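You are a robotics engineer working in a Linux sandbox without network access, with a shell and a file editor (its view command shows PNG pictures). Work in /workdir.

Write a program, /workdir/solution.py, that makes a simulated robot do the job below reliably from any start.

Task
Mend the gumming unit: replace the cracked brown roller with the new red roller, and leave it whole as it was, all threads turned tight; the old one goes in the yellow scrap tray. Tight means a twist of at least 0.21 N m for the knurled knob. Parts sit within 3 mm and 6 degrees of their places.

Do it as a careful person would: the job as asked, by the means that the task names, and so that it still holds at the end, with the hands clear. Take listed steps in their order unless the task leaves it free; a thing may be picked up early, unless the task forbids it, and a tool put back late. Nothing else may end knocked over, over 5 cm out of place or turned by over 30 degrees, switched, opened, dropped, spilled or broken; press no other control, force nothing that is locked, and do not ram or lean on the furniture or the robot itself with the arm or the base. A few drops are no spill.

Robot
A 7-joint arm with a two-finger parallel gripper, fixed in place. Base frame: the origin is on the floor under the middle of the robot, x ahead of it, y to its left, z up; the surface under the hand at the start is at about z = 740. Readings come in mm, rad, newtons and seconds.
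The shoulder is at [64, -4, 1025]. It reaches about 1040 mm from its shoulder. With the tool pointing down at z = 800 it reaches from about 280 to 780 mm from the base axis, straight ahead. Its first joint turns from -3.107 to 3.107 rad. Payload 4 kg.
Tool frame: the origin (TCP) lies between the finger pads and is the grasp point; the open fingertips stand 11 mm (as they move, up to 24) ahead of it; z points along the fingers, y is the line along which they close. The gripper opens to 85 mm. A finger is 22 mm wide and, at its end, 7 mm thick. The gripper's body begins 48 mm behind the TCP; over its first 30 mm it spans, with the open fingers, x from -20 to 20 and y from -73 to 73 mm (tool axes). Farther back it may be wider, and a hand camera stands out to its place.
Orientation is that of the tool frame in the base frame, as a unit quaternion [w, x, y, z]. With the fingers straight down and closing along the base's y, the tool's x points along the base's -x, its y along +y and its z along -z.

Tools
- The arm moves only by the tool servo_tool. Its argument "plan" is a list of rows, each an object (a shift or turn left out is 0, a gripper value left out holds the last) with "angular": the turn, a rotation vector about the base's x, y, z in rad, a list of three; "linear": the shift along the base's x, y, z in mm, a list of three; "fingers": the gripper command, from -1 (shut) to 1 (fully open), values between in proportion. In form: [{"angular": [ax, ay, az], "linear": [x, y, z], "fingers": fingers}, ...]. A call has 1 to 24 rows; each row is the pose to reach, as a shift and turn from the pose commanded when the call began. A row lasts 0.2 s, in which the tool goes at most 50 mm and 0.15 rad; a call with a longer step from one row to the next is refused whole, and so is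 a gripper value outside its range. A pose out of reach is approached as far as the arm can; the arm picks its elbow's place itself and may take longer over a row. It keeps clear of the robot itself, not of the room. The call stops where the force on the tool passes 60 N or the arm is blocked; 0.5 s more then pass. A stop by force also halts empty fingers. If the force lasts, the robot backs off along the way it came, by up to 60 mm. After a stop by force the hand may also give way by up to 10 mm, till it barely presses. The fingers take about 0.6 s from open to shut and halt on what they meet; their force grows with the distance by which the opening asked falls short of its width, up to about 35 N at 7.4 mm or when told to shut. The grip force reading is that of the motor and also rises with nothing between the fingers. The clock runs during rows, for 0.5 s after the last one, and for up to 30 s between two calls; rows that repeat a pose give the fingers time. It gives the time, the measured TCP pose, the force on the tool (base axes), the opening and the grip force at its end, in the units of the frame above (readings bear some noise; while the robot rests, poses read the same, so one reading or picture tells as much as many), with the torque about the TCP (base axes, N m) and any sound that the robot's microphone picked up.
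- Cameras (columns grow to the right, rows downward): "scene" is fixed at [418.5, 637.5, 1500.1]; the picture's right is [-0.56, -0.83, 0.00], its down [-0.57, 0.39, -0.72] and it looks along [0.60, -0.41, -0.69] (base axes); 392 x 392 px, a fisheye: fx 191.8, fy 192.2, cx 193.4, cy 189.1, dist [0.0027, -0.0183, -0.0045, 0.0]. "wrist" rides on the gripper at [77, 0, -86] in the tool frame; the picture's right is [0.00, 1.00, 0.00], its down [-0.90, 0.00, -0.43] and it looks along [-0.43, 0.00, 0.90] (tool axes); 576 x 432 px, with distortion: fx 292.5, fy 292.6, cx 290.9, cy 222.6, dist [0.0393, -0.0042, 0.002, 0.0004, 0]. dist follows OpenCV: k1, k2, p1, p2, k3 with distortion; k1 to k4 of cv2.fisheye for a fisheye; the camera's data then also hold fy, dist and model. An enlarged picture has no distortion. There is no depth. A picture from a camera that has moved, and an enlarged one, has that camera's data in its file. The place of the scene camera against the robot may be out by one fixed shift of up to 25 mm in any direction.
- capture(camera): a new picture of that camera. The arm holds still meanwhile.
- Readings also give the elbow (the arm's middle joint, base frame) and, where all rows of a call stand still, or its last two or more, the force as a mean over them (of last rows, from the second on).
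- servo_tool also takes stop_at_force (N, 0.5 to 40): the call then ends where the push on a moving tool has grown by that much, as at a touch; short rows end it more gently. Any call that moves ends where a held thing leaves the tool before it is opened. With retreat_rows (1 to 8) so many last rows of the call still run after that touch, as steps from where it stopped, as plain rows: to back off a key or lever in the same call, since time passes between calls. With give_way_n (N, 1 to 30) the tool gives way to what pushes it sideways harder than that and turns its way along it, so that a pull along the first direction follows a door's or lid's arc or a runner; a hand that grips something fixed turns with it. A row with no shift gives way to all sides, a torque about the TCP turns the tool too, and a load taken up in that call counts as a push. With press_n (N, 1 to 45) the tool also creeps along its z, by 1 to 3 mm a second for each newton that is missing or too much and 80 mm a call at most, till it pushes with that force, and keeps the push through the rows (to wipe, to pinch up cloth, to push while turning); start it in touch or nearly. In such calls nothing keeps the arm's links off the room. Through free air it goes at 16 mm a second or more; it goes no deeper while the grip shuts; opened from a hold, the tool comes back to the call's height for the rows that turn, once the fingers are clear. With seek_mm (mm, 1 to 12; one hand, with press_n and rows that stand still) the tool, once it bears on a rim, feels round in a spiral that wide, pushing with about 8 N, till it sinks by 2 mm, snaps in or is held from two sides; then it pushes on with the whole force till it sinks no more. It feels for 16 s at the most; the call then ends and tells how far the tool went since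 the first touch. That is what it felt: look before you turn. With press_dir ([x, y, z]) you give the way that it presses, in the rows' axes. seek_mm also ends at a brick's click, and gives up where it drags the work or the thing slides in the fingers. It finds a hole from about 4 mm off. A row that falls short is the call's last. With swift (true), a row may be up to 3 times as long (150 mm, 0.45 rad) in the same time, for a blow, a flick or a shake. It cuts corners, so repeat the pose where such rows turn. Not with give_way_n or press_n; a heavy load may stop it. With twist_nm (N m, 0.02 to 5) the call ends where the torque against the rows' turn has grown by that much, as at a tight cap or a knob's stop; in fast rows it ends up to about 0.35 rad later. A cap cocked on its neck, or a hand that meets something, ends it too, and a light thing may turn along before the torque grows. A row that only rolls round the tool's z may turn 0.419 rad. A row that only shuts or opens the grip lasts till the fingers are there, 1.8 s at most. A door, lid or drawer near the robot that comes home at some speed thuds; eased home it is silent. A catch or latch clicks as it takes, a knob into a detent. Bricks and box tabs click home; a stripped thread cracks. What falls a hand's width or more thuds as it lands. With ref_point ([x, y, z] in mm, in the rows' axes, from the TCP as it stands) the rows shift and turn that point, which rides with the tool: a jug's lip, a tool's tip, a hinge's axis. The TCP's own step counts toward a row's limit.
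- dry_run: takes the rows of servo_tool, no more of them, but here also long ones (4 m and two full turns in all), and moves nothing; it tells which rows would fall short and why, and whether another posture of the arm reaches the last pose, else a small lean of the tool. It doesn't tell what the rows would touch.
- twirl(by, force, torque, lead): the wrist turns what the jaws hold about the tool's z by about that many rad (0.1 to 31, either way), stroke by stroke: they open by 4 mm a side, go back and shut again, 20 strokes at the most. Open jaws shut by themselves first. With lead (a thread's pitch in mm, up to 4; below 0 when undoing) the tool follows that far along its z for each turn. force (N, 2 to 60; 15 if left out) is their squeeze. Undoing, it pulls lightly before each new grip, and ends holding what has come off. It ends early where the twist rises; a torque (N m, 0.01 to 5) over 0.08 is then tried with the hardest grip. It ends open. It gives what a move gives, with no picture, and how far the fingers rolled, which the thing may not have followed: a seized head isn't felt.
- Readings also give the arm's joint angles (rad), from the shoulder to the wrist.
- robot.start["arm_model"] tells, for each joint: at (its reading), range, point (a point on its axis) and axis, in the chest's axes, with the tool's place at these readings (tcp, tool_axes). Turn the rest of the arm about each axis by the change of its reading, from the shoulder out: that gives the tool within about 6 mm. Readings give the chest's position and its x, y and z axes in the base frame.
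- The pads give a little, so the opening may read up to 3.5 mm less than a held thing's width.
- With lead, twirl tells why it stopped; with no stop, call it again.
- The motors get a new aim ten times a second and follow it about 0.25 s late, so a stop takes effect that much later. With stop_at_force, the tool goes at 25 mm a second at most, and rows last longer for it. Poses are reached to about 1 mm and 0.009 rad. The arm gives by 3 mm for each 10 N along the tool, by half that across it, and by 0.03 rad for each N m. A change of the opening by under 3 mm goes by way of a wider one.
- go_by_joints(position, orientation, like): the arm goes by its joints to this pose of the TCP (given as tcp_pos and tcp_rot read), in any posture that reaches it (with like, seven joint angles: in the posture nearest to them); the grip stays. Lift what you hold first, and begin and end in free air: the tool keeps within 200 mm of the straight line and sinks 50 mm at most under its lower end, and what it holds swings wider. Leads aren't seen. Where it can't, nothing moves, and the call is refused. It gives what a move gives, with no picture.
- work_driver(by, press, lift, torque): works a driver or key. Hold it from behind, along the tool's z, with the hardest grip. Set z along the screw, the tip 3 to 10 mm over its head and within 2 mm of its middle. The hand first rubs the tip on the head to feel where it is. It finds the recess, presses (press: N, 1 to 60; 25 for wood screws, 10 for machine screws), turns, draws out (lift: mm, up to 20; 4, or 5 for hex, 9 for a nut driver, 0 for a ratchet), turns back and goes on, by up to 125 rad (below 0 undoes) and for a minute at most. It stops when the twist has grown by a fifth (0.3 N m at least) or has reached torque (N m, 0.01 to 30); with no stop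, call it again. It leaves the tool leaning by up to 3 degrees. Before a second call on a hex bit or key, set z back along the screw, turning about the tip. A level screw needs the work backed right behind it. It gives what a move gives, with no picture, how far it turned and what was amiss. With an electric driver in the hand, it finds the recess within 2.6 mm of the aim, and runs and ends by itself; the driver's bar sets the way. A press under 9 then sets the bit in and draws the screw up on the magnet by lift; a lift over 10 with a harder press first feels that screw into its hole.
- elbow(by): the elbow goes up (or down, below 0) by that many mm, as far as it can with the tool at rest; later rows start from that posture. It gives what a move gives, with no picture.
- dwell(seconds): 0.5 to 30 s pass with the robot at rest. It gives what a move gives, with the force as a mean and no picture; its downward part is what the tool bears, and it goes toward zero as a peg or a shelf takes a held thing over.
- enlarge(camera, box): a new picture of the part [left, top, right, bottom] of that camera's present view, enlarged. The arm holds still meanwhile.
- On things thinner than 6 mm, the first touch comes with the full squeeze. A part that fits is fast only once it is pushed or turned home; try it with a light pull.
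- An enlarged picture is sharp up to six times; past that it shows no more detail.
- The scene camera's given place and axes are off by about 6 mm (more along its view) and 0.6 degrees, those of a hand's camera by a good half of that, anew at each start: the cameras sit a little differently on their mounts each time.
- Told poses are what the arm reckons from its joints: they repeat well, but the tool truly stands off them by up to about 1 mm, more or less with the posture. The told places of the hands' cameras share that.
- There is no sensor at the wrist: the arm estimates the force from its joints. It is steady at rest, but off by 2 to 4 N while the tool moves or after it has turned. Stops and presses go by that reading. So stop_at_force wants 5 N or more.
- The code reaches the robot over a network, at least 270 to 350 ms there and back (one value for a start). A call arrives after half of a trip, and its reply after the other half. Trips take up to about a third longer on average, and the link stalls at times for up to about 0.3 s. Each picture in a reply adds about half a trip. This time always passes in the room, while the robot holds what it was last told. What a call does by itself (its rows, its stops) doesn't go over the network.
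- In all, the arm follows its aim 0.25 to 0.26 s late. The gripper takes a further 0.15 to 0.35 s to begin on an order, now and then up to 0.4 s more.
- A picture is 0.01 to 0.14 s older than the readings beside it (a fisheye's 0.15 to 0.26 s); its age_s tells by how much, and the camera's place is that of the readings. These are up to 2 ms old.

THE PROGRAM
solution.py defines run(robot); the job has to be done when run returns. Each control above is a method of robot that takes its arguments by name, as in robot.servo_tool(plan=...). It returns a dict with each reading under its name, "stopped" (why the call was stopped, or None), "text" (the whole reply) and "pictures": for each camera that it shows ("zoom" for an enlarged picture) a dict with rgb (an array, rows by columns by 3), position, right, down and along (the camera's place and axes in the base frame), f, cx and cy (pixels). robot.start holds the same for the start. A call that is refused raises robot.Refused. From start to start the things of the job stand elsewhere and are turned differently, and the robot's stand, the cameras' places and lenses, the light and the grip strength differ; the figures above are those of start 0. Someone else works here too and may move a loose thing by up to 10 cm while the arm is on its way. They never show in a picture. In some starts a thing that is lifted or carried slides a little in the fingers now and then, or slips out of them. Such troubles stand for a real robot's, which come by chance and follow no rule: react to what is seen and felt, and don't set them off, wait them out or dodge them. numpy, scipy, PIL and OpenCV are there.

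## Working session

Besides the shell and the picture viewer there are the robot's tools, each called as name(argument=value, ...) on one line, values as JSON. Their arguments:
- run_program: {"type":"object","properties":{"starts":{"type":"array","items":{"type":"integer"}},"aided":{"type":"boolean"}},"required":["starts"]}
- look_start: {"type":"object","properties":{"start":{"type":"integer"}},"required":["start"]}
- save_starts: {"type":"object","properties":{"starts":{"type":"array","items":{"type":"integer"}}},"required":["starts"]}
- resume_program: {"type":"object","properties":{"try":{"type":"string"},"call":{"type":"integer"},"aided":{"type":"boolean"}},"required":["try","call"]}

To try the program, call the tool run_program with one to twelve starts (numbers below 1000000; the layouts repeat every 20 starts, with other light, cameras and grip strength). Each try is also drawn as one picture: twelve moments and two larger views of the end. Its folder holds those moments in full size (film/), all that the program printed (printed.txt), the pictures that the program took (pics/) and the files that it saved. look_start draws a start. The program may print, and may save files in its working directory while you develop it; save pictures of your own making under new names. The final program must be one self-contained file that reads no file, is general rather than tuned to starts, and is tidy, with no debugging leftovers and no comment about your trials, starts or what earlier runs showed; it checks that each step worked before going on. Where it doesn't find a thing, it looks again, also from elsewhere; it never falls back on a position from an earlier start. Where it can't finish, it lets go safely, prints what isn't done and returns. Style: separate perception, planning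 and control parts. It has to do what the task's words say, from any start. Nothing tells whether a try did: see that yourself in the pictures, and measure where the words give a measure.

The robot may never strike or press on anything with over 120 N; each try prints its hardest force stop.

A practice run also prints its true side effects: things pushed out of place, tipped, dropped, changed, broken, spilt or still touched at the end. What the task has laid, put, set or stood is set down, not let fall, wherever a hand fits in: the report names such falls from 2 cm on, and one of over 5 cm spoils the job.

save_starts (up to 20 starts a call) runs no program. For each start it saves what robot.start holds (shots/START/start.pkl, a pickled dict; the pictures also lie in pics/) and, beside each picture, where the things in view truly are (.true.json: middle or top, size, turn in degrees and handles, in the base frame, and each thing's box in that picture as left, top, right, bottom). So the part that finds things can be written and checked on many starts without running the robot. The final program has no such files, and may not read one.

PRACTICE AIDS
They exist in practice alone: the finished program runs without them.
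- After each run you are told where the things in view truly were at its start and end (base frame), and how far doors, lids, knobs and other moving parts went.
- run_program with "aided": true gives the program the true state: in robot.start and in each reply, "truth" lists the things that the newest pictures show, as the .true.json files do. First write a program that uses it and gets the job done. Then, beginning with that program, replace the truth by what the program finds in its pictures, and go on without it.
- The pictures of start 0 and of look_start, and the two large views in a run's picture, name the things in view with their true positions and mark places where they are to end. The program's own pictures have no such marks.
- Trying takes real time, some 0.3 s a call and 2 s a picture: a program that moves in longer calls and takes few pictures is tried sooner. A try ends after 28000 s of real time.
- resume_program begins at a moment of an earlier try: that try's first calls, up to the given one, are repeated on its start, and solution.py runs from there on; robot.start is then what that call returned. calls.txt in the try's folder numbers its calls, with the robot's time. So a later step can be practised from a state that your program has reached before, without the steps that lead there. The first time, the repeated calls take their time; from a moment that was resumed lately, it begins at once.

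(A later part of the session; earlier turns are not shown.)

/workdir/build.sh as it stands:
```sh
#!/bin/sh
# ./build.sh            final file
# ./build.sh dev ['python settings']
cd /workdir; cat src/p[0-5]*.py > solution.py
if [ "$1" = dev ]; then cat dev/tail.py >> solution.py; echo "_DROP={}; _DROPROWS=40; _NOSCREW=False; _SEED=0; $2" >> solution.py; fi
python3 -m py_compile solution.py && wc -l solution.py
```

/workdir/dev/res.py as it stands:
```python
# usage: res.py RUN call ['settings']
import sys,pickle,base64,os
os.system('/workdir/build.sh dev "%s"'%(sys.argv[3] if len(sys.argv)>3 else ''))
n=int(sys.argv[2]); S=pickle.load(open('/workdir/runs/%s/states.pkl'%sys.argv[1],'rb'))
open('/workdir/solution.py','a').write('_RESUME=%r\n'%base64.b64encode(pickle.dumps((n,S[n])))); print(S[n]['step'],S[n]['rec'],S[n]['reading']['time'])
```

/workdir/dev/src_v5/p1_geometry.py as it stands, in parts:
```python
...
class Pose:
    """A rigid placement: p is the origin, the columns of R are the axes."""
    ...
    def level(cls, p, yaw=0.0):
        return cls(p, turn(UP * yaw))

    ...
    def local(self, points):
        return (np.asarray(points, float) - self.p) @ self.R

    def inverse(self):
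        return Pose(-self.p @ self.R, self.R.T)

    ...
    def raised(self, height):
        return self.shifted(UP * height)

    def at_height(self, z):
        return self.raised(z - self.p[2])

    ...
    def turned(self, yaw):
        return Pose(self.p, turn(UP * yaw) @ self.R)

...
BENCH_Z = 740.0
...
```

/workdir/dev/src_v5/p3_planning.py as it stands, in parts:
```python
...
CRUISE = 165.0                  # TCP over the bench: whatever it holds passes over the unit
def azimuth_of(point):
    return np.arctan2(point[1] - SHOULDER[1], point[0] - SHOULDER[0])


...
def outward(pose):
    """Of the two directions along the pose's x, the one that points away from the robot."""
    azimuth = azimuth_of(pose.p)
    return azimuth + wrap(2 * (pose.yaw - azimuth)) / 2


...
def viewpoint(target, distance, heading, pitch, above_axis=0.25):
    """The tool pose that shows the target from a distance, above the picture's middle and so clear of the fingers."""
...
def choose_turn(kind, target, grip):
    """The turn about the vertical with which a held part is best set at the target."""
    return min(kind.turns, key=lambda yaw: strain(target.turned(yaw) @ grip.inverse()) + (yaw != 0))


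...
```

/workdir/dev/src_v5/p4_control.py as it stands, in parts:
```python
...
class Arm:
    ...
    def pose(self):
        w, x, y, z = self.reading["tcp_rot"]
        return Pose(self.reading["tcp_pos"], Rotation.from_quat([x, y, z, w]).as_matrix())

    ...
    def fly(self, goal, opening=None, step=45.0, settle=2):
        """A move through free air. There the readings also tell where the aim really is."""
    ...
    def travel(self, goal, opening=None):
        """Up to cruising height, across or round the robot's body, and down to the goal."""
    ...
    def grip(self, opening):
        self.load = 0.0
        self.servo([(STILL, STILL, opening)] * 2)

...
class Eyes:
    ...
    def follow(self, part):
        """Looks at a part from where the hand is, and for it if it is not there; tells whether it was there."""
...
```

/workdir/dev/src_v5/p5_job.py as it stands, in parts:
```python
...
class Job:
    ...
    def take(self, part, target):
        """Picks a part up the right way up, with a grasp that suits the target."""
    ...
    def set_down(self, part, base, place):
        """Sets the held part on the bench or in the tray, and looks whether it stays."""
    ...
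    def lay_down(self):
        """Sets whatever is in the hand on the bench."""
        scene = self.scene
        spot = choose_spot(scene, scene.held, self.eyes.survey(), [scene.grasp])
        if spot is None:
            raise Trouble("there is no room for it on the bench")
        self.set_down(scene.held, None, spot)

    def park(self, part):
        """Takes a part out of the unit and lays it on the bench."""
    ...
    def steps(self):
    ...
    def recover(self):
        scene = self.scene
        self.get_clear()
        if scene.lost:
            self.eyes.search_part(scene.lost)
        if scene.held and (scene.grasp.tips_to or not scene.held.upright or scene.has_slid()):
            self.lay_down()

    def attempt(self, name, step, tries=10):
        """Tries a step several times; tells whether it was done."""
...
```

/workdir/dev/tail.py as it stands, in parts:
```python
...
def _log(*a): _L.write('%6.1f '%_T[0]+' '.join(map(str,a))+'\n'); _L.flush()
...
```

```bash
cd /workdir && sed -n 1,400p src/p1_geometry.py | grep -n "" | sed -n 95,330p | cut -d: -f2-
```

```text
        rays = points - eye + 1e-9
        a, b = (self.lo + 0.1 - eye) / rays, (self.hi - 0.1 - eye) / rays
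        return np.maximum(np.minimum(a, b).max(1), 0) < np.minimum(np.maximum(a, b).min(1), 1)


class Rod:
    """A cylinder along one axis of its part. One of no length is a ring drawn on a face."""

    def __init__(self, axis, start, end, radius, centre=(0, 0, 0)):
        self.axis = np.eye(3)[axis]
        self.across = np.delete(np.eye(3), axis, 0)
        self.start, self.end = sorted((start, end))
        self.radius, self.centre = radius, np.array(centre, float)

    def distance(self, points):
        along = (points - self.centre) @ self.axis
        out = np.linalg.norm((points - self.centre) @ self.across.T, axis=1) - self.radius
        return np.hypot(np.maximum(out, 0), np.maximum(0, np.maximum(self.start - along, along - self.end)))

    def edges(self, eye, step):
        """Points along the rims and along the two sides as seen from the eye."""
        angles = np.linspace(0, 2 * np.pi, max(12, int(2 * np.pi * self.radius / step)), endpoint=False)
        spokes = np.c_[np.cos(angles), np.sin(angles)] @ self.across
        points = [self.centre + self.axis * at + self.radius * spokes for at in {self.start, self.end}]
        directions = [np.cross(self.axis, spokes)] * len(points)
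        sight = self.across @ (eye - self.centre)
        count = int((self.end - self.start) / step)
        if count and np.hypot(*sight) > self.radius:
            along = self.start + (np.arange(count) + 0.5) * (self.end - self.start) / count
            for side in (-1, 1):
                angle = np.arctan2(sight[1], sight[0]) + side * np.arccos(self.radius / np.hypot(*sight))
                spoke = np.array([np.cos(angle), np.sin(angle)]) @ self.across
                points.append(self.centre + self.radius * spoke + np.outer(along, self.axis))
                directions.append(np.tile(self.axis, (count, 1)))
        return np.vstack(points), np.vstack(directions)

    def hides(self, eye, points):
        if self.end - self.start < 0.3:
            return np.zeros(len(points), bool)
        origin, rays = eye - self.centre, points - eye + 1e-9
        ends = (np.array([[self.start + 0.1], [self.end - 0.1]]) - origin @ self.axis) / (rays @ self.axis)
        o, r = self.across @ origin, rays @ self.across.T
        a, b = (r * r).sum(1), r @ o
        half = np.sqrt(np.maximum(b * b - a * (o @ o - (self.radius - 0.1) ** 2), 0))
        return np.maximum(np.maximum(ends.min(0), (-b - half) / a), 0) < \
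            np.minimum(np.minimum(ends.max(0), (-b + half) / a), 1)


@dataclass
class Body:
    """Solids at a pose."""
    solids: list
    pose: Pose

    def hides(self, eye, points):
        eye, points = self.pose.local(eye), self.pose.local(points)
        return np.any([solid.hides(eye, points) for solid in self.solids], axis=0)

    def distance(self, points):
        points = self.pose.local(points)
        return np.min([solid.distance(points) for solid in self.solids], axis=0)

    def edges(self, eye, step):
        found = [solid.edges(self.pose.local(eye), step) for solid in self.solids]
        return self.pose(np.vstack([f[0] for f in found])), np.vstack([f[1] for f in found]) @ self.pose.R.T

    def wire(self):
        """Points that outline the body."""
        return self.edges(self.pose.p + 1000 * UP, 4.0)[0]


def placed(bodies, pose):
    return [Body(body.solids, pose @ body.pose) for body in bodies]


SIDES = (1, -1)
BENCH_Z = 740.0

# The frame's origin is on the bench under its middle: x runs from the studs to the pins, y along the rollers.
CHEEK_Y, CHEEK_TOP, KEEPER_TOP, STUD_X, STUD_TOP, PIN_TOP = 105.0, 86.0, 100.0, -27.0, 111.0, 96.0
PAN = (57.2, 134.7, 9.0)
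FRAME = [Box((-PAN[0], -PAN[1], 0), PAN)]
for side in SIDES:
    y = side * CHEEK_Y
    FRAME += [Box((side * 57.2, -134.7, 0), (side * 59.8, 134.7, 19.7)), Box((-11.8, y - 7, 9), (11.8, y + 7, 27)),
              Box((-40, y - 7, 9), (-11.8, y + 7, CHEEK_TOP)), Box((11.8, y - 7, 9), (40, y + 7, CHEEK_TOP))]
    for x, top in ((STUD_X, STUD_TOP), (-STUD_X, PIN_TOP)):
        FRAME += [Rod(2, CHEEK_TOP, top - 1, 3, (x, y, 0)), Rod(2, top, top, 2, (x, y, 0))]

# Keeper, knob and tray have their origin in the middle of their underside, a roller in the middle of its axis.
KEEPER = [Box((-40, -7.85, 0), (40, 7.85, 14))] + \
    [Rod(2, z, z, r, (x, 0, 0)) for x in (STUD_X, -STUD_X) for z, r in ((0, 4.2), (0.8, 3.4), (13.2, 3.4), (14, 4.2))]
KNOB = [Rod(2, 0, 6, 8), Rod(2, 7, 17, 14)] + [Rod(2, z, z, r) for z, r in ((0, 4.3), (6, 13), (18, 13), (18, 4.3))]
THREAD_PITCH, THREAD_LENGTH = 1.0, 6.0
ROLLER_RADIUS, ROLLER_HALF = 18.0, 111.0
ROLLER = [Rod(0, -89, 89, ROLLER_RADIUS), Rod(0, -90, 90, 17)] + \
    [Rod(0, side * a, side * b, r) for side in SIDES for a, b, r in ((90, 95.9, 13), (99.5, ROLLER_HALF, 11.2))]
TRAY_FLOOR, TRAY_INSIDE = 4.0, (134, 47, 32)
TRAY = [Box((-125, side * 47, 0), (125, side * 50, 30)) for side in SIDES] + \
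    [Box((side * 132, -40, 0), (side * 135, 40, 30)) for side in SIDES]

# The hand, in the tool's axes.
CAMERA_MOUNT = Pose((77, 0, -86), turn((0, -0.4445, 0)) @ turn((0, 0, np.pi / 2)))
WRIST_BACK = 309.5


def fingertip(opening):
    """How far the fingertips stand ahead of the TCP."""
    return np.sqrt(57.5 ** 2 - (opening / 2 - 5.5) ** 2) - 33


def fingers(opening):
    gap, tip = opening / 2, fingertip(opening)
    blocks = ((11, 0, 7.5, 0, 38), (13.5, 4, 15, 15, 45), (14, 4, 25, 36, 60), (14, 10, 32, 44, 70))
    return [Box((-half, side * (gap + inner), tip - near), (half, side * (gap + outer), tip - far))
            for side in SIDES for half, inner, outer, near, far in blocks]


def hand(opening):
    return fingers(opening) + [Box((-20, -72, -85), (20, 72, -48)), Rod(2, -WRIST_BACK, -78, 45),
                               Box((45, -30, -115), (95, 30, -76))]


def stance(heading, pitch=0.0, roll=0.0):
    """Tool axes with the fingers down and the camera toward heading; pitch raises the camera."""
    return turn(UP * heading) @ turn((0, -pitch, 0)) @ turn((roll + np.pi, 0, 0))


def heading_of(R):
    return np.arctan2(R[1, 0], R[0, 0])


@dataclass(eq=False)
class Grasp:
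    pose: Pose                      # of the tool, in the thing's axes
    width: float                    # between the pads
    opening: float                  # of the fingers as they pass the thing
    cost: float = 0.0               # how much worse it is than the best
    tilt: Pose = field(default_factory=Pose)    # the thing's axes as it will be set down, in its present ones
    tips_to: "Kind" = None          # the way up that it then has, if that is another
    slack: float = 0.0              # how much wider the thing may turn out to be

    @property
    def after(self):
        """The tool's pose in the axes of the thing as it is set down."""
        return self.tilt.inverse() @ self.pose


@dataclass(eq=False)
class Kind:
    """A shape that lies one way up. Its axes are level when it rests on the bench."""
    solids: list
    lie: Pose = field(default_factory=Pose)     # of the solids in these axes
    rest: float = 0.0               # height of the origin over the surface that it lies on
    turns: tuple = (0, np.pi)       # turns about the vertical after which it looks the same
    doubt: tuple = ()               # how far off a pose from an earlier look may be, along and about its axes
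    scope: tuple = ()               # how far off a first sighting may be
    trials: tuple = (0,)            # turns from a first sighting that are worth a try
    swing: float = 0.0              # how far it may have turned where it is not found in its place
    patch: tuple = ()               # limits of length and width of its patch of colour, seen from above
    entry: float = 0.0              # height of its origin in the frame at which it can first touch on the way in
    grasps: tuple = ()              # for carrying it as it lies
    tips: tuple = ()                # for tipping it toward upright

    def at(self, pose):
        return Body(self.solids, pose @ self.lie)

    @property
    def plain_grasps(self):
        return [grasp for grasp in self.grasps if grasp.cost < 0.4]


def grasps_at(point, headings, width, low, leans=((0, 0),), shifts=(0,), spare=14, cost=0.0, slack=0.0):
    """Grasps at a point, or shifted toward the heading, with the fingertips' lowest corner at the height low.

    A lean is a pitch and a roll; a rolled hand turns the thing along as it shuts. The first lean and shift are best.
    """
    grasps = []
    for heading, (pitch, roll), shift in product(headings, leans, shifts):
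        pivot = Pose.level(point, heading).nudged((shift, 0, 0, 0, 0, 0))
        tilt = pivot.nudged((0, 0, 0, roll, 0, 0)) @ pivot.inverse()
        pose = tilt @ Pose(pivot.p, stance(heading, pitch))
        dip = max(np.abs(pose.R[2]) @ (11, gap / 2 + 7.5, fingertip(gap)) for gap in (width, width + spare))
        pose = pose.nudged((0, 0, (low + dip - pose.p[2]) / pose.R[2, 2], 0, 0, 0))
        extra = abs(shift - shifts[0]) / 15 + 20 * (pitch - leans[0][0]) ** 2 + 6 * abs(roll)
        grasps.append(Grasp(pose, width, width + spare, cost + extra, tilt, slack=slack))
    return tuple(grasps)


def tipping_grasps(kind, tips_to, point, width, opening):
    """The hand leans toward the thing's x as it takes it, and the other way as it sets it down."""
    tilt = kind.lie @ tips_to.lie.inverse()
    poses = [Pose(point, stance(heading, share * tilt.tilt)).nudged((0, 0, 4.5 - fingertip(width), 0, 0, 0))
             for heading, share in ((np.pi, 0.61), (0, -0.39))]
    ways = [Pose().turned(yaw) for yaw in kind.turns]
    return tuple(Grasp(way @ pose, width, opening, 0.3 * rank, way @ tilt, tips_to)
                 for way in ways for rank, pose in enumerate(poses))


ALL_ROUND = tuple(np.arange(8) * np.pi / 4)
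ALONG, ACROSS = (0, np.pi), (np.pi / 2, -np.pi / 2)
QUARTER_OVER = turn((0, np.pi / 2, 0))
PITCHES = ((0, 0), (0.35, 0), (-0.35, 0))
LEANS = PITCHES + ((0, 0.3), (0, -0.3))
ROLLER_LEANS = ((0.3, 0), (0.43, 0), (0, 0), (0.3, 0.2), (0.3, -0.2), (0.15, 0.35), (0.15, -0.35))
ROLLER_SHIFTS = (4, 39, -31, 62, -56, 81, -75)

FRAME_KIND = Kind(FRAME, doubt=(5, 5, 1, 0, 0, 0.03), swing=0.6)
TRAY_KIND = Kind(TRAY, doubt=(3, 8, 1, 0, 0, 0.04), patch=((230, 330), (80, 140)))
ROLLER_KIND = Kind(ROLLER, rest=ROLLER_RADIUS, doubt=(8, 8, 4, 0, 0, 0.04), scope=(12, 8, 12, 0, 0.12, 0.04),
                   patch=((110, 240), (22, 64)), entry=CHEEK_TOP + 14,
                   grasps=grasps_at((0, 0, 0), ALONG, 36, -14.4, ROLLER_LEANS, ROLLER_SHIFTS, spare=18))
KEEPER_KIND = Kind(KEEPER, doubt=(5, 5, 0.7, 0, 0, 0.06), scope=(5, 5, 8, 0.1, 0.2, 0.08), swing=np.pi / 2,
                   entry=STUD_TOP, grasps=grasps_at((0, 0, 7), ALONG, 16, 7.5)
                   + grasps_at((0, 0, 7), ALONG, 16, 3, LEANS, (0, 25, -25), cost=1))
KEEPER_ON_SIDE = Kind(KEEPER, lie=Pose((-7, 0, 7.85), QUARTER_OVER @ turn(UP * np.pi / 2)), trials=(np.pi / 2,),
                      doubt=KEEPER_KIND.doubt, scope=(5, 5, 8, 0.2, 0.1, 0.08),
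                      grasps=grasps_at((0, 0, 7), ACROSS, 14, 3.5, LEANS, (0, 25, -25)))
KNOB_KIND = Kind(KNOB, turns=ALL_ROUND, doubt=(5, 5, 0.7, 0, 0, 0), scope=(6, 6, 6, 0.05, 0.05, 0),
                 entry=STUD_TOP, grasps=grasps_at((0, 0, 12), ALL_ROUND, 28, 3.6, PITCHES, (0, 7, -7)))
KNOB_ON_SIDE = Kind(KNOB, lie=Pose((-12, 0, 13.6), QUARTER_OVER), turns=(0,), trials=np.arange(12) * np.pi / 6,
                    doubt=(5, 5, 0.7, 0, 0, 0.15), scope=(6, 6, 6, 0, 0.05, 0.25),
                    grasps=grasps_at((0, 0, 13.6), ALONG, 28, 3.6, LEANS)
                    + grasps_at((-3, 0, 13.6), ACROSS, 18, 3.1, PITCHES))
KNOB_LEANING = Kind(KNOB, lie=Pose((-9, 0, 5.5), turn((0, 0.84, 0))), turns=(0,), trials=KNOB_ON_SIDE.trials,
                    doubt=KNOB_ON_SIDE.doubt, scope=KNOB_ON_SIDE.scope,
                    grasps=grasps_at((0, 0, 13.5), ALONG, 28, 3.6, LEANS))
KNOB_INVERTED = Kind(KNOB, lie=Pose((0, 0, 18), QUARTER_OVER @ QUARTER_OVER), turns=ALL_ROUND, doubt=KNOB_KIND.doubt,
                     scope=KNOB_KIND.scope, grasps=grasps_at((0, 0, 7), ALL_ROUND, 28, 2.6, PITCHES, (0, 7, -7)))
KEEPER_ON_SIDE.tips = tipping_grasps(KEEPER_ON_SIDE, KEEPER_KIND, (4.5, 0, 13), 80, 85)
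KNOB_ON_SIDE.tips = tipping_grasps(KNOB_ON_SIDE, KNOB_KIND, (0.5, 0, 13.6), 28, 42)
KNOB_LEANING.tips = tipping_grasps(KNOB_LEANING, KNOB_KIND, (0.5, 0, 13.8), 28, 42)
KNOB_INVERTED.tips = tipping_grasps(KNOB_INVERTED, KNOB_ON_SIDE, (0, 0, 13.2), 28, 42)


class Thing:
```

```bash
cd /workdir && awk '/ATTEMPT fit the blue roller/{f=1} f' runs/025_start38/log.txt | grep -v "sup 0.[0-6]" | head -70 | cut -c1-190; wc -l runs/025_start38/calls.txt; cat runs/025_start38/printed.txt; grep -l "INJECT drop of brown" runs/*/log.txt
```

```text
 801.1 ATTEMPT fit the blue roller
 801.1 STATE 333
 801.1 TAKE blue roller
 804.3   > servo 6 [-139.8    0.8    0. ] [-0. -0. -0.]  -> [489.5, -138.6, 905.2] F [0.6, -1.0, -1.0] Mz -0.19 w 54.2 j3/7 -0.3 -1.854 
 804.3   fit v75 ROLLER up1 sup 0.86 at [ 489.43 -138.26  757.51] yaw 1.570 d [ 0.04  0.11 -0.22] r[ 0.  0. -0.] 
 806.2   > servo 1 [-0.1 -0.1 -0.1] [-0. -0. -0.]  -> [489.8, -138.5, 905.2] F [0.6, -1.0, -0.9] Mz -0.19 w 54.2 j3/7 -0.3 -1.854 
 808.0   > servo 5 [  0.    0.  -92.3] [-0. -0.  0.]  -> [489.0, -139.0, 812.3] F [0.4, -0.4, -0.3] Mz -0.08 w 54.2 j3/7 -0.192 -2.007 
 808.0   fit v76 ROLLER up1 sup 0.83 at [ 489.61 -138.55  757.41] yaw 1.569 d [-0.29 -0.18 -0.1 ] r[ 0.  0. -0.] 
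 808.0 LIFT blue roller
 809.8   > servo 1 [ 0.3 -0.2  0. ] [-0. -0. -0.]  -> [489.1, -139.0, 812.4] F [0.6, 0.0, -0.3] Mz -0.05 w 54.2 j3/7 -0.192 -2.007 
 812.5   > servo 9 [  0.    0.  -44.2] [ 0. -0. -0.] {'stop_at_force': 7} -> [489.9, -139.3, 768.6] F [-0.2, 0.5, 1.1] Mz 0.0 w 54.2 j3/7 -0.147 -2.101 
 814.6   > servo 2 [0. 0. 0.] [0. 0. 0.]  -> [490.2, -139.3, 768.9] F [1.4, -0.1, 1.1] Mz -0.19 w 35.9 j3/7 -0.145 -2.101 
 815.9   > servo 2 [0. 0. 8.] [0. 0. 0.] {'stop_at_force': 12} -> [489.2, -139.5, 775.1] F [-0.9, 0.6, -6.1] Mz 0.03 w 35.9 j3/7 -0.154 -2.086 
 815.9 INJECT drop of blue roller row 1 of 5
 819.9   > servo 5 [  0.    0.  128.6] [0. 0. 0.]  -> [490.0, -139.3, 905.6] F [-1.4, 0.2, -1.9] Mz 0.02 w 0.0 j3/7 -0.284 -1.85 
 819.9 TROUBLE in lift it slipped out of the fingers
 819.9 TROUBLE in take it slipped out of the fingers
 819.9 RECOVER
 819.9 STATE 344
 819.9 SEARCH frame
 823.1   > servo 12 [ 90.5  11.6 129.5] [0.   0.   1.33]  -> [579.8, -128.1, 1035.0] F [0.6, 0.3, -2.6] Mz 0.02 w 85.0 j3/7 -0.782 -0.326 
 823.1   fit v77 FRAME up1 sup 0.89 at [ 629.93 -139.44  740.17] yaw 0.000 d [0.5  0.29 0.25] r[0. 0. 0.] 
 823.1 SEARCH blue roller
 826.0   > servo 6 [-138.1    4.7    0. ] [-0.    0.   -0.07]  -> [442.5, -123.0, 1034.8] F [2.5, -0.4, -1.1] Mz 0.08 w 85.0 j3/7 -0.831 -0.101 
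 826.0   fit v78 ROLLER up1 sup 0.91 at [ 488.89 -138.03  757.08] yaw 1.558 d [-0.28 -0.27 -4.94] r[0. 0. 2.] 
 826.0   fit v78 ROLLER up1 sup 0.76 at [ 489.23 -134.15  772.23] yaw 1.555 d [  3.88  -0.43 -15.79] r[ 0.  0. -1.] 
 826.0 INSPECT blue roller
 830.6   > servo 13 [98.  36.8 -4.1] [-0.07  0.31  1.09]  -> [540.3, -86.5, 1030.2] F [1.1, -0.6, -0.1] Mz 0.03 w 85.0 j3/7 -0.967 0.562 
 835.6   > servo 18 [ -39.8 -123.5    0.2] [-0.  -0.  -2.2]  -> [500.4, -209.3, 1030.8] F [0.7, 1.3, -0.7] Mz 0.06 w 85.0 j3/7 -0.419 -1.121 
 835.6   fit v79 ROLLER up1 sup 0.82 at [ 488.53 -137.64  757.58] yaw 1.556 d [ 0.38  0.37 -3.44] r[-0. -6. -2.] 
 835.6   fit v79 ROLLER up1 sup 0.82 at [ 488.53 -137.63  757.6 ] yaw 1.556 d [-1.44  0.47 -3.44] r[ 0.  3. -1.] 
 835.6 INSPECTED True blue roller kind 0  (array([ 488.53, -137.64,  758.02]), 89, np.float64(0.0)) true ([489.0, -138.0, 758.0], -91.0, 5) v79
 835.6 TAKE blue roller
 839.0   > servo 6 [ -11.9   71.4 -125.9] [-0.3  -0.02 -0.17]  -> [488.3, -138.5, 905.1] F [-1.3, 0.7, -0.7] Mz 0.13 w 54.2 j3/7 -0.112 -1.778 
 839.0   fit v81 ROLLER up1 sup 0.86 at [ 488.53 -138.04  757.71] yaw 1.558 d [-0.4  -0.   -0.31] r[0. 0. 2.] 
 840.8   > servo 1 [ 0.1 -0.3 -0. ] [-0.  0.  0.]  -> [488.6, -138.4, 904.8] F [-0.9, 0.7, -0.8] Mz 0.11 w 54.2 j3/7 -0.11 -1.778 
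 842.6   > servo 5 [  0.   0. -92.] [-0. -0. -0.]  -> [488.4, -138.3, 812.6] F [-0.5, 0.4, -0.7] Mz 0.09 w 54.2 j3/7 -0.028 -1.906 
 842.6   fit v82 ROLLER up1 sup 0.82 at [ 488.59 -137.94  757.65] yaw 1.557 d [ 0.1  -0.06 -0.06] r[ 0.  0. -1.] 
 842.6 LIFT blue roller
 844.4   > servo 1 [ 0.1 -0.   0. ] [ 0. -0. -0.]  -> [488.4, -138.4, 812.9] F [-0.5, 0.5, -0.8] Mz 0.06 w 54.2 j3/7 -0.028 -1.906 
 847.0   > servo 9 [  0.    0.  -44.3] [0. 0. 0.] {'stop_at_force': 7} -> [488.3, -138.4, 768.8] F [0.2, -0.3, 0.0] Mz -0.01 w 54.2 j3/7 0.026 -1.963 
 848.9   > servo 2 [0. 0. 0.] [0. 0. 0.]  -> [488.5, -138.6, 768.8] F [0.1, -1.0, 2.3] Mz -0.02 w 35.9 j3/7 0.026 -1.963 
 850.2   > servo 2 [0. 0. 8.] [0. 0. 0.] {'stop_at_force': 12} -> [488.2, -139.3, 775.3] F [-1.0, 0.2, -5.9] Mz 0.03 w 35.9 j3/7 -0.003 -1.972 
 852.0   > servo 5 [  0.    0.  128.4] [0. 0. 0.]  -> [488.2, -138.7, 905.0] F [0.6, -0.6, -4.8] Mz -0.07 w 35.9 j3/7 -0.084 -1.763 
 852.0 INSERT blue roller
 852.0 ALIGN blue roller frame
 854.1   > servo 6 [141.4  -1.5   0. ] [0.   0.   0.01]  -> [630.0, -140.3, 905.1] F [1.0, -0.4, -4.9] Mz 0.01 w 35.9 j3/7 -0.094 -1.674 
 854.1   fit v83 ROLLER up1 sup 0.80 at [ 629.5  -141.04  905.09] yaw 1.564 d [ 1.29 -0.19  0.47] r[  0. -13.   3.] 
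 854.1   fit v83 FRAME up1 sup 0.86 at [ 629.65 -139.75  739.91] yaw 0.000 d [-0.27 -0.31 -0.26] r[0. 0. 0.] 
 854.1 GRIP [ 1.29 -0.19  0.47] r[  0. -13.   3.] aim-pose [ 0.17 -0.05 -0.02] r[-4.  1.  2.]
 854.1 LOWER
 856.2   > servo 1 [-0.5  1.1  0. ] [-0.01 -0.    0.01]  -> [629.8, -138.8, 905.0] F [0.9, -0.8, -5.0] Mz 0.08 w 35.9 j3/7 -0.089 -1.681 
 856.2 INJECT drop of blue roller row 1 of 5
 859.9   > servo 5 [  0.    0.  -50.1] [ 0. -0.  0.]  -> [630.3, -139.1, 857.9] F [-1.0, -0.1, 3.8] Mz -0.08 w 0.0 j3/7 -0.093 -1.731 
 859.9 TROUBLE in lower it slipped out of the fingers
 859.9 TROUBLE in insert it slipped out of the fingers
 859.9 RECOVER
 859.9 STATE 367
 861.3   > servo 2 [ 0.   0.  47.1] [0. 0. 0.]  -> [631.0, -138.3, 876.6] F [0.5, -0.1, 0.4] Mz -0.16 w 0.0 j3/7 -0.086 -1.714 ['stopped in row 2: the held thing left the tool']
 861.3 TROUBLE in recover the arm was stopped: stopped in row 2: the held thing left the tool; the commanded pose is now the measured one
 861.3 RECOVER
 861.3 STATE 368
 862.9   > servo 2 [0. 0. 0.] [0. 0. 0.]  -> [629.4, -138.3, 873.1] F [1.0, 0.3, -0.6] Mz -0.04 w 30.0 j3/7 -0.087 -1.714 
 864.0   > servo 1 [ 0.   0.  28.4] [0. 0. 0.]  -> [628.7, -138.5, 901.0] F [1.1, -0.1, -1.4] Mz 0.03 w 30.0 j3/7 -0.089 -1.684 
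 864.0 SEARCH frame
 867.2   > servo 12 [-50.2  10.5 130.1] [0.01 0.01 1.33]  -> [579.1, -128.2, 1031.7] F [2.4, 0.8, -1.4] Mz -0.03 w 85.0 j3/7 -0.588 -0.248 
 867.2   fit v84 FRAME up1 sup 0.70 at [ 629.56 -139.48  740.13] yaw 0.001 d [-0.09  0.27  0.22] r[0. 0. 0.] 
 867.2   fit v84 FRAME up1 sup 0.70 at [ 629.56 -139.48  740.16] yaw 0.001 d [-0.06  0.21  0.14] r[0. 0. 0.] 
 867.2 SEARCH blue roller
 888.2   > servo 3 [1.7 0.1 1.7] [0. 0. 0.]  -> [580.7, -128.2, 1032.4] F [2.9, 0.1, -1.1] Mz 0.18 w 85.0 j3/7 -0.588 -0.25 
475 runs/025_start38/calls.txt
take off the left keeper: it slipped out of the fingers
take off the right keeper: it slipped out of the fingers
put the brown roller in the scrap tray: it slipped out of the fingers
fit the red roller: it slipped out of the fingers
fit the red roller: the fingers met something on the way down
fit the red roller: it slipped out of the fingers
fit the red roller: the fingers met something on the way down
fit the red roller: the fingers met something on the way down
fit the red roller: there is no room for the hand
fit the blue roller: it slipped out of the fingers
fit the blue roller: it slipped out of the fingers
fit the blue roller: the arm was stopped: stopped in row 2: the held thing left the tool; the commanded pose is now the measured one
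The unit is mended.
runs/023_start1/log.txt
runs/023_start14/log.txt
runs/023_start6/log.txt
runs/025_start32/log.txt
runs/025_start38/log.txt
runs/030_start49/log.txt
runs/030_start54/log.txt
runs/030_start57/log.txt
```

```bash
cd /workdir && sed -n '/^class Thing/,$p' src/p1_geometry.py; sed -n '/^def identify/,/^def /p;/^def sightings/,/^def /p' src/p2_perception.py
```

```text
class Thing:
    def __init__(self, name, kinds, colour=None, seat=None):
        self.name, self.colour = name, colour
        self.kinds = kinds          # the ways up that it can lie, the right one first
        self.kind = kinds[0]
        self.seat = seat            # where it belongs in the frame
        self.place = seat           # where it is in the frame, while it is there
        self.pose = None            # where it was last known to be, while it is not
        self.spot = None            # the place on the bench that is kept free for it
        self.missed = []            # the grasps that have failed where it lies now

    @property
    def upright(self):
        return self.kind is self.kinds[0]


class Scene:
    """What is known of the things of the job."""

    def __init__(self):
        lower, upper = (Pose.level((0, 0, z), np.pi / 2) for z in (38, 74))
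        self.frame, self.tray = Thing("frame", [FRAME_KIND]), Thing("scrap tray", [TRAY_KIND], "yellow")
        self.old = Thing("brown roller", [ROLLER_KIND], "brown", lower)
        self.new = Thing("red roller", [ROLLER_KIND], "red", lower)
        self.upper = Thing("blue roller", [ROLLER_KIND], "blue", upper)
        self.new.place = None
        self.keepers, self.knobs = [], []
        for name, y in (("left", CHEEK_Y), ("right", -CHEEK_Y)):
            self.keepers.append(Thing(f"{name} keeper", [KEEPER_KIND, KEEPER_ON_SIDE], "grey", Pose((0, y, CHEEK_TOP))))
            self.knobs.append(Thing(f"{name} knob", [KNOB_KIND, KNOB_LEANING, KNOB_ON_SIDE, KNOB_INVERTED], "grey",
                                    Pose((STUD_X, y, KEEPER_TOP))))
        self.parts = [self.old, self.new, self.upper, *self.keepers, *self.knobs]
        self.bench = BENCH_Z
        self.held, self.grasp = None, None      # the part in the hand, and how it was taken
        self.grip = None                        # its pose in the tool's axes
        self.lost = None                        # a part that has fallen and has not been found yet

    def pose_of(self, thing):
        return self.frame.pose @ thing.place if thing.place and self.frame.pose else thing.pose

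    def put(self, part, pose):
        """Notes where a part was found, in its seat or elsewhere."""
        if part.kind.turns is ALL_ROUND:
            pose = pose.nudged((0, 0, 0, 0, 0, self.frame.pose.yaw - pose.yaw))
        places = (self.frame.pose.inverse() @ pose.turned(yaw) for yaw in part.kind.turns)
        place = min(places, key=lambda place: abs(wrap(place.yaw - part.seat.yaw)))
        off = part.seat.inverse() @ place
        seated = part.upright and np.hypot(*off.p[:2]) < 5 and -4 < off.p[2] < part.kind.entry - part.seat.p[2] + 2 \
            and abs(off.yaw) < 0.1
        part.pose, part.place = pose, place if seated else None
        if seated and part.kind is KNOB_KIND:
            part.place = Pose(place.p)

    def floor_under(self, point):
        """The height of the bench, or of the frame's pan where that is under the point."""
        in_pan = (np.abs(self.frame.pose.local(point)[:2]) < PAN[:2]).all()
        return self.bench + PAN[2] * in_pan

    def in_tray(self, part):
        half = ROLLER_HALF if part.kind is ROLLER_KIND else 0
        ends = self.tray.pose.local(self.pose_of(part)([(-half, 0, 0), (half, 0, 0)]))
        return bool((np.abs(ends) < TRAY_INSIDE).all())

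    def lies_free(self, part):
        """Whether the part lies on the bench, well clear of the unit and the tray."""
        if part is self.held or part.place or self.in_tray(part) or part.pose.p[2] > self.bench + part.kind.rest + 4:
            return False
        outline = part.kind.at(part.pose).wire()
        return all(thing.kind.at(thing.pose).distance(outline).min() > 20 for thing in (self.frame, self.tray))

    def has_slid(self):
        """Whether the held part sits much otherwise in the fingers than it was taken."""
        change = self.grip @ self.grasp.after
        return np.linalg.norm(change.p) > 5 or np.linalg.norm(turn_vector(change.R)) > 0.2

    def model(self, thing):
        """The thing's bodies in its own axes; the frame comes with the parts that are in it."""
        inside = [part for part in self.parts if part.place and thing is self.frame]
        return [thing.kind.at(Pose())] + [part.kind.at(part.place) for part in inside]

    def others(self, thing):
        """The bodies that stand apart from the thing, as far as it is known where."""
        return [other.kind.at(self.pose_of(other)) for other in (self.frame, self.tray, *self.parts)
                if other not in (thing, self.held, self.lost) and self.pose_of(other)
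                and not (other.place and thing is self.frame)]

    def screens(self, thing, view):
        """The bodies that can hide the thing."""
        return self.others(thing) + ([self.held.kind.at(view.tool @ self.grip)] if self.held else [])
def sightings(view, scene, thing):
    """The poses at which a wide view seems to show a thing, the likeliest first."""
    if thing is scene.frame:
        unmoved = thing.pose and measure([view], scene, thing, thing.pose, thing.kind.doubt, least=0.72)
        if unmoved or not thing.pose:
            return [unmoved.pose] if unmoved else spot_unit(view, scene)
    kind, screens = thing.kinds[0], scene.screens(thing, view)
    guesses = [(pose, spread) for pose, spread in first_guesses(view, scene, thing)
               if view.shows(kind.at(pose).wire(), screens).mean() > 0.5]
    fits = [measure([view], scene, thing, *guess, None if thing is scene.frame else kind) for guess in guesses]
    likely = [fit.pose for fit in sorted((fit for fit in fits if fit), key=lambda fit: -fit.support)]
    if kind is ROLLER_KIND:
        likely += roller_patches(view, scene, thing)
    elif kind is KNOB_KIND:
        spots = TopView(view, scene.bench + 15, screens).dark_spots(22)
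        spots = [spot.at_height(scene.floor_under(spot.p)) for spot in spots]
        dark = [pose for pose in likely if any(np.linalg.norm(pose.p - spot.p) < 14 for spot in spots)]
        likely = dark + [pose for pair in zip_longest(spots, likely) for pose in pair if pose]
    poses = []
    for pose in likely:
        if all(np.linalg.norm((pose.p - other.p)[:2]) > (45 if kind is ROLLER_KIND else 20) for other in poses):
            reversed_ = thing.pose and abs(wrap(pose.yaw - thing.pose.yaw)) > np.pi / 2
            poses.append(pose.turned(np.pi) if reversed_ else pose)
    return poses


def fit_colour(views, colour, guess):
def identify(views, scene, part, sighting):
    """Which way up a sighted part lies and its pose, from views of two sides; None if it is not that part."""
    found = []
    for kind in part.kinds:
        height = max(sighting.p[2], scene.floor_under(sighting.p) + kind.rest + 3)
        guesses = [sighting.levelled().turned(yaw).at_height(height) for yaw in kind.trials]
        if kind is ROLLER_KIND:
            guesses.append(fit_colour(views, part.colour, sighting))
        for guess in guesses:
            fit = measure(views, scene, part, guess, kind.scope, kind, GOOD_SUPPORT)
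            floor = fit and scene.floor_under(fit.pose.p) + kind.rest
            if fit and fit.pose.p[2] > floor - 4:
                pose = fit.pose if fit.pose.tilt > 0.05 else fit.pose.levelled()
                found.append((fit.support, kind, pose if pose.p[2] > floor + 3 else pose.at_height(floor)))
    return max(found, key=lambda entry: entry[0])[1:] if found else None
```

```bash
cd /workdir && awk '/ATTEMPT put the brown/{f=1} /ATTEMPT fit the red/{f=0} f' runs/040_start319/log.txt | grep -v "sup 0.[0-6]" | cut -c1-170; awk '$2>655 && $2<700' runs/040_start319/calls.txt | tr '\n' ';'
```

```text
 641.6 ATTEMPT put the brown roller in the scrap tray
 641.6 STATE 135
 641.6 SEARCH scrap tray
 646.4   > servo   17 [155.3 315.2 130.1] [-0.    0.    2.04]  -> [595.1, 272.8, 1035.2] F [-1.0, -0.8, 0.1] Mz -0.1 w 85.1 j3/7 -0.62 -0.283 
 646.4   fit v32 TRAY up1 sup 0.80 at [640.55 299.64 738.99] yaw -3.140 d [ 0.18  0.82 -0.97] r[0. 0. 1.] 
 646.4 TAKE brown roller
 651.4   > servo   17 [ -14.8 -313.8 -130.1] [ 0.   -0.   -2.04]  -> [580.0, -40.8, 905.0] F [-1.2, -0.2, -0.2] Mz -0.16 w 54.0 j3/7 0.042 -1.81 
 651.4   fit v33 FRAME up1 sup 0.88 at [580.27 -40.55 739.86] yaw 0.001 d [-0.2  -0.37 -0.24] r[ 0.  0. -0.] 
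 651.4   fit v33 ROLLER up1 sup 0.88 at [580.25 -40.48 777.22] yaw 1.572 d [ 0.07  0.02 -0.64] r[0. 0. 0.] 
 653.6   > servo   1 [-0.1 -0.3  0. ] [-0.  0. -0.]  -> [579.9, -40.7, 904.9] F [-1.2, -0.3, -0.4] Mz -0.18 w 54.0 j3/7 0.042 -1.808 
 655.2   > servo   4 [  0.   0. -72.] [-0. -0.  0.]  -> [580.5, -41.2, 832.9] F [0.7, 0.1, 0.1] Mz -0.06 w 54.3 j3/7 0.049 -1.871 
 655.2   fit v34 FRAME up1 sup 0.89 at [580.46 -40.24 739.94] yaw 0.001 d [0.19 0.31 0.07] r[ 0.  0. -0.] 
 655.2   fit v34 ROLLER up1 sup 0.79 at [580.51 -39.57 777.54] yaw 1.572 d [ 0.61 -0.07  0.25] r[0. 0. 0.] 
 655.2 LIFT brown roller
 657.3   > servo   1 [0.2 1.  0. ] [-0.  0. -0.]  -> [580.9, -40.1, 833.2] F [0.9, 0.7, 0.2] Mz -0.06 w 54.3 j3/7 0.049 -1.871 
 659.9   > servo   9 [  0.    0.  -44.5] [0. 0. 0.] {'stop_at_force': 7} -> [580.5, -40.3, 788.1] F [-2.7, -0.3, 0.6] Mz 0.1 w 54.0 j3/7 0.07 -1.902 
 662.2   > servo   2 [0. 0. 0.] [0. 0. 0.]  -> [580.4, -40.4, 788.2] F [-2.1, -0.3, 0.8] Mz 0.11 w 35.5 j3/7 0.07 -1.902 
 666.6   > servo   18 [ 0.   0.  68.4] [0. 0. 0.] {'stop_at_force': 12} -> [580.8, -39.6, 856.9] F [-0.5, 0.1, -5.4] Mz 0.0 w 35.5 j3/7 0.04 -1.855 
 667.8   > servo   2 [ 0.   0.  48.1] [0. 0. 0.]  -> [580.1, -40.1, 904.9] F [0.4, -0.7, -4.3] Mz -0.08 w 35.5 j3/7 0.038 -1.81 
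 667.8 ALIGN brown roller scrap tray
 671.4   > servo   14 [ 60.7 339.8   0. ] [ 0.   -0.    1.57]  -> [641.1, 299.9, 904.5] F [0.2, 1.1, -4.4] Mz -0.08 w 35.5 j3/7 -0.408 -0.888 
 671.4   fit v35 ROLLER up1 sup 0.82 at [641.21 299.56 906.48] yaw -3.135 d [-0.53 -0.09 -1.76] r[ 0.  1. -0.] 
 671.4   fit v35 TRAY up1 sup 0.75 at [640.01 299.5  739.65] yaw -3.139 d [0.54 0.14 0.66] r[0. 0. 2.] 
 671.4 GRIP [-0.53 -0.09 -1.76] r[ 0.  1. -0.] aim-pose [-0.14 -0.17  0.31] r[-1.  1.  3.]
 671.4 LOWER
 673.2   > servo   1 [ 0.5 -0.3  0. ] [-0.  0.  0.]  -> [641.5, 299.7, 904.6] F [0.3, 1.6, -4.2] Mz -0.15 w 35.5 j3/7 -0.412 -0.88 
 675.2   > servo   6 [  0.    0.  -85.8] [ 0. -0. -0.]  -> [641.7, 299.2, 818.9] F [0.7, 0.7, -4.1] Mz -0.04 w 35.5 j3/7 -0.339 -0.958 
 677.5   > servo   8 [ -0.    0.1 -36.9] [-0.  0. -0.] {'stop_at_force': 8} -> [642.0, 299.6, 782.0] F [-2.1, 1.7, -4.3] Mz -0.05 w 35.5 j3/7 -0.302 -0.99 
 680.2   > servo   13 [  0.   0. -20.] [-0. -0. -0.] {'stop_at_force': 5.5} -> [641.5, 300.4, 772.3] F [0.0, -1.8, -0.6] Mz 0.12 w 35.5 j3/7 -0.312 -1.016 ['stopped in ro
 680.2 GAP 1.24 brown roller
 681.8   > servo   2 [0. 0. 0.] [0. 0. 0.]  -> [642.1, 299.3, 772.4] F [1.1, -2.0, -1.9] Mz 0.05 w 54.0 j3/7 -0.312 -1.014 
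 683.0   > servo   2 [ 0.  0. 20.] [0. 0. 0.]  -> [641.3, 299.3, 792.7] F [0.5, -2.2, -1.0] Mz 0.1 w 54.3 j3/7 -0.326 -0.993 
 684.6   > servo   4 [  0.    0.  112.7] [0. 0. 0.]  -> [642.2, 299.4, 905.6] F [1.3, -3.1, -2.4] Mz 0.02 w 54.0 j3/7 -0.393 -0.867 
 686.0   > servo   3 [0. 0. 0.] [0. 0. 0.]  -> [641.4, 299.9, 905.0] F [1.8, -2.8, -1.8] Mz 0.05 w 54.0 j3/7 -0.393 -0.869 
 686.0   fit v36 ROLLER up1 sup 0.88 at [642.04 300.28 761.49] yaw -3.137 d [-2.18  0.22 -0.16] r[ 0.  0. -0.] 
141 655.2 s servo_tool;142 655.5 s enlarge;143 657.3 s servo_tool;144 659.9 s servo_tool;145 662.2 s servo_tool;146 666.6 s servo_tool;147 667.8 s servo_tool;148 671.4 s servo_tool;149 671.6 s enlarge;150 673.2 s servo_tool;151 675.2 s servo_tool;152 677.5 s servo_tool;153 680.2 s servo_tool;154 681.8 s servo_tool;155 683.0 s servo_tool;156 684.6 s servo_tool;157 686.0 s servo_tool;158 686.3 s enlarge;159 690.9 s servo_tool;160 691.2 s enlarge;161 692.6 s servo_tool;162 694.2 s servo_tool;163 694.5 s enlarge;164 695.8 s servo_tool;165 698.4 s servo_tool;
```

```bash
cd /workdir && cat > solution.py <<'E'
def run(robot):
    print(robot.start['tcp_pos'])
    row=lambda z,f=None: dict(linear=[0,0,z],**({} if f is None else dict(fingers=f)))
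    o=robot.servo_tool(plan=[row(-25),row(-50)])
    o=robot.servo_tool(plan=[row(0,0.27)]*3); print(o['text'])
    robot.dwell(seconds=3)
    o=robot.servo_tool(plan=[row(25),row(50)])
E
```

```text
(no output)
```

resume_program(try="040_start319", call=150, aided=true)

```text
start 319: the program ran to its end; ended at 681 s after 4 calls; force stops 0; side effects: none; picture: runs/042_start319/film.png
truly, at the start (base frame, mm): red roller middle [443.0, -341.0, 764.0], turned -141.0 degrees; blue roller middle [580.0, -40.0, 814.0], turned -90.0 degrees; bearing keeper middle [580.0, 65.0, 833.0], turned -90.0 degrees; bearing keeper middle [580.0, -145.0, 833.0], turned -90.0 degrees; knurled knob middle [553.0, 65.0, 849.0], turned -90.0 degrees; knurled knob middle [553.0, -145.0, 849.0], turned -90.0 degrees; cracked brown roller middle [580.0, -40.0, 778.0], turned -90.0 degrees; scrap top [640.0, 300.0, 744.0], turned -90.0 degrees; yellow scrap tray middle [640.0, 300.0, 755.0], turned -90.0 degrees
truly, at the end (base frame, mm): red roller middle [443.0, -341.0, 764.0], turned -141.0 degrees; blue roller middle [441.0, -41.0, 758.0], turned -90.0 degrees; bearing keeper middle [431.0, 120.0, 747.0], turned -90.0 degrees; bearing keeper middle [461.0, -211.0, 747.0], turned -90.0 degrees; knurled knob middle [372.0, -171.0, 749.0], turned 142.0 degrees; cracked brown roller middle [641.0, 300.0, 762.0], turned 0.0 degrees; scrap top [640.0, 300.0, 744.0], turned -90.0 degrees; yellow scrap tray middle [640.0, 300.0, 755.0], turned -90.0 degrees; roller frame middle [580.0, -40.0, 796.0], turned -90.0 degrees
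[641.8, 299.6, 904.8]
time: 676.1
tcp_pos: [642.0, 299.4, 854.8]
tcp_rot: [-0.001, 0.989, 0.002, 0.15]
force: [1.1, 0.5, -1.8]
mean force: [0.91, 0.55, -2.72]
moment: [-0.12, -0.07, -0.06]
gripper_width: 54.0
grasp_force: 0.0
joint angles: [0.354, 0.85, -0.372, 1.295, 0.593, 0.85, -0.923]
elbow: [356.9, 104.2, 1303.9]
joints allow a turn about the tool's z of: [3.142, -4.189]
chest position: [0.0, 0.0, 1024.8]
chest axes: [[1.0, 0.0, 0.0], [0.0, 1.0, 0.0], [0.0, 0.0, 1.0]]
heard: thud
```

```bash
cd /workdir && cat > dev/exp_tail.py <<'E'

# ---- drop experiment
def _drops(j, robot, n):
    sc, arm = j.scene, j.arm
    part = sc.upper
    for k in range(n):
        def go():
            if not sc.held: j.take(part, sc.frame.pose @ part.seat)
            if sc.grasp not in part.kind.plain_grasps:
                j.lay_down(); j.take(part, sc.frame.pose @ part.seat)
        if not j.attempt('take', go, tries=5): return
        x = _XS[k % len(_XS)] if _XS else _rng[0].uniform(-76, -40)
        ahead = Pose.level(sc.frame.pose.p, outward(sc.frame.pose))
        goal = Pose.level(ahead((x, 0, 0)), ahead.yaw + np.pi / 2 + _YAW)
        goal = goal.turned(choose_turn(part.kind, goal, sc.grip))
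        try:
            arm.travel((goal @ sc.grip.inverse()).at_height(BENCH_Z + CRUISE))
            arm.fly(arm.aim.raised(_H))
            arm.grip(54)
        except Trouble as e: print('  nat', e)
        robot.dwell(seconds=3); robot.capture(camera='scene')
        tr = {t['name'][:4] + str(i): ahead.local(np.array(t['centre'], float)).round().tolist() for i, t in enumerate(_truth[0]) if 'centre' in t and ('blue' in t['name'] or 'keeper' in t['name'] or 'knob' in t['name'])}
        blue = [v for a, v in tr.items() if a.startswith('blue')]
        print('drop %.0f' % x, '->', blue); _log('DROP', x, tr)
        if blue and blue[0][2] < -50: print('FLOOR'); return
        def back():
            if sc.held and not arm.load: j.recover()
            j.park(part)
            for p in (*sc.keepers, *sc.knobs):
                if k == 0 and not hasattr(p, '_home'): p._home = p.pose
        if not j.attempt('back', back, tries=5): print('NOT RECOVERED'); return
        for p in sc.keepers:
            def again():
                arm.travel(viewpoint(p.pose.p, 300, azimuth_of(p.pose.p), 0.3, 0.1), 85)
                j.eyes.follow(p)
                if sc.held or np.linalg.norm(p.pose.p - p._home.p) > 25:
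                    if not sc.held: j.take(p, p._home)
                    j.set_down(p, None, p._home.turned(choose_turn(p.kind, p._home, sc.grip)))
            if _RESET and not j.attempt('keeper', again, tries=5): print('KEEPER LOST'); return
def _run0(robot):
    j = Job(robot); steps = j.steps()[:8]
    while steps and j.attempt(*steps[0]): steps.pop(0)
    ahead = Pose.level(j.scene.frame.pose.p, outward(j.scene.frame.pose))
    print([(p.name, ahead.local(p.pose.p)[:2].round().tolist(), round(np.degrees(p.pose.yaw - ahead.yaw))) for p in (j.scene.upper, *j.scene.keepers, *j.scene.knobs) if p.pose])
    if not steps: _drops(j, robot, _NDROP)
def _resume_exp(robot, d):
    pass
E
grep -n "parking\|wish" src/*.py; rm -rf dev/src_v5b; cp -r src dev/src_v5b; diff -r src dev/src_v5 && echo same; cat dev/ed.py; ls dev/t*.py; grep -l choose_spot dev/t*.py
```

```text
src/p3_planning.py:191:    wish = part.spot.p if part.spot else ahead((-150, 1.4 * ahead.local(scene.frame.pose(part.seat.p))[1], 0))
src/p3_planning.py:208:            options.append((np.linalg.norm(point - wish) + cost, pose.shifted(point), outline + point))
same
def sub(f,a,b):
    s=open(f).read(); assert s.count(a)==1,(f,a,s.count(a)); open(f,'w').write(s.replace(a,b))
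def cut(f,a,b,new=''):
    s=open(f).read(); i=s.index(a); j=s.index(b,i); open(f,'w').write(s[:i]+new+s[j:])
c='/workdir/src/p4_control.py'; j='/workdir/src/p5_job.py'; g='/workdir/src/p1_geometry.py'; p='/workdir/src/p2_perception.py'; pl='/workdir/src/p3_planning.py'
dev/t1.py
dev/t10.py
dev/t11.py
dev/t12.py
dev/t13.py
dev/t14.py
dev/t15.py
dev/t16.py
dev/t17.py
dev/t18.py
dev/t19.py
dev/t2.py
dev/t20.py
dev/t21.py
dev/t22.py
dev/t23.py
dev/t24.py
dev/t25.py
dev/t26.py
dev/t27.py
dev/t3.py
dev/t4.py
dev/t5.py
dev/t6.py
dev/t7.py
dev/t8.py
dev/t9.py
dev/tail.py
dev/twist_tail.py
dev/t17.py
dev/t9.py
```

```bash
cd /workdir && python3 - <<'E'
exec(open('/workdir/dev/ed.py').read())
s=open('dev/exp_tail.py').read()
s=s[:s.index('def _run0')]+'''_steps0 = Job.steps
def _steps(j):
    def exp():
        ahead = Pose.level(j.scene.frame.pose.p, outward(j.scene.frame.pose))
        print([(p.name, ahead.local(p.pose.p)[:2].round().tolist(), round(np.degrees(p.pose.yaw - ahead.yaw))) for p in (j.scene.upper, *j.scene.keepers, *j.scene.knobs) if p.pose])
        _drops(j, j.arm.robot, _NDROP)
    return _steps0(j)[:8] + [("fit the blue roller", exp)]
Job.steps = _steps
'''
open('dev/exp_tail.py','w').write(s)
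E
python3 dev/res.py 040_start319 180 "_NDROP=8; _XS=[-45,-55,-62,-72,-49,-66,-76,-69]; _YAW=0; _H=0; _RESET=False" && cat dev/exp_tail.py >> solution.py
```

```text
1846 solution.py
fit the blue roller False 731.8
```

resume_program(try="040_start319", call=180, aided=true)

```text
start 319: the program ran to its end; ended at 757 s after 16 calls; force stops 0; side effects: gr upper on the floor; picture: runs/043_start319/film.png
truly, at the start (base frame, mm): red roller middle [443.0, -341.0, 764.0], turned -141.0 degrees; blue roller middle [580.0, -40.0, 814.0], turned -90.0 degrees; bearing keeper middle [580.0, 65.0, 833.0], turned -90.0 degrees; bearing keeper middle [580.0, -145.0, 833.0], turned -90.0 degrees; knurled knob middle [553.0, 65.0, 849.0], turned -90.0 degrees; knurled knob middle [553.0, -145.0, 849.0], turned -90.0 degrees; cracked brown roller middle [580.0, -40.0, 778.0], turned -90.0 degrees; scrap top [640.0, 300.0, 744.0], turned -90.0 degrees; yellow scrap tray middle [640.0, 300.0, 755.0], turned -90.0 degrees
truly, at the end (base frame, mm): red roller middle [580.0, -39.0, 778.0], turned -90.0 degrees; blue roller middle [674.0, 165.0, 18.0], turned -66.0 degrees; bearing keeper middle [431.0, 120.0, 747.0], turned -90.0 degrees; bearing keeper middle [461.0, -211.0, 747.0], turned -90.0 degrees; knurled knob middle [287.0, 99.0, 749.0], turned -18.0 degrees; knurled knob middle [372.0, -171.0, 749.0], turned 142.0 degrees; cracked brown roller middle [642.0, 300.0, 762.0], turned 0.0 degrees; scrap top [641.0, 300.0, 744.0], turned -90.0 degrees; roller frame middle [580.0, -40.0, 796.0], turned -90.0 degrees; roller leaflet middle [874.0, -92.0, 873.0], turned -89.0 degrees; roller cradle middle [499.0, -346.0, 755.0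], turned -24.0 degrees
[('blue roller', [-140.0, -2.0], 90), ('left keeper', [-149.0, 160.0], 0), ('right keeper', [-119.0, -171.0], 0), ('left knob', [-209.0, 109.0], 0), ('right knob', [-209.0, -131.0], 0)]
drop -45 -> [[94.0, 205.0, -722.0]]
FLOOR
left: []
```

```bash
cd /workdir && python3 dev/res.py 040_start319 180 "_NDROP=14; _XS=[-45,-62,-72,-30,-85,-10,-55,-100,0,-20,-66,-38,-78,10]; _YAW=0.5; _H=0; _RESET=False" && cat dev/exp_tail.py >> solution.py
```

```text
1846 solution.py
fit the blue roller False 731.8
```

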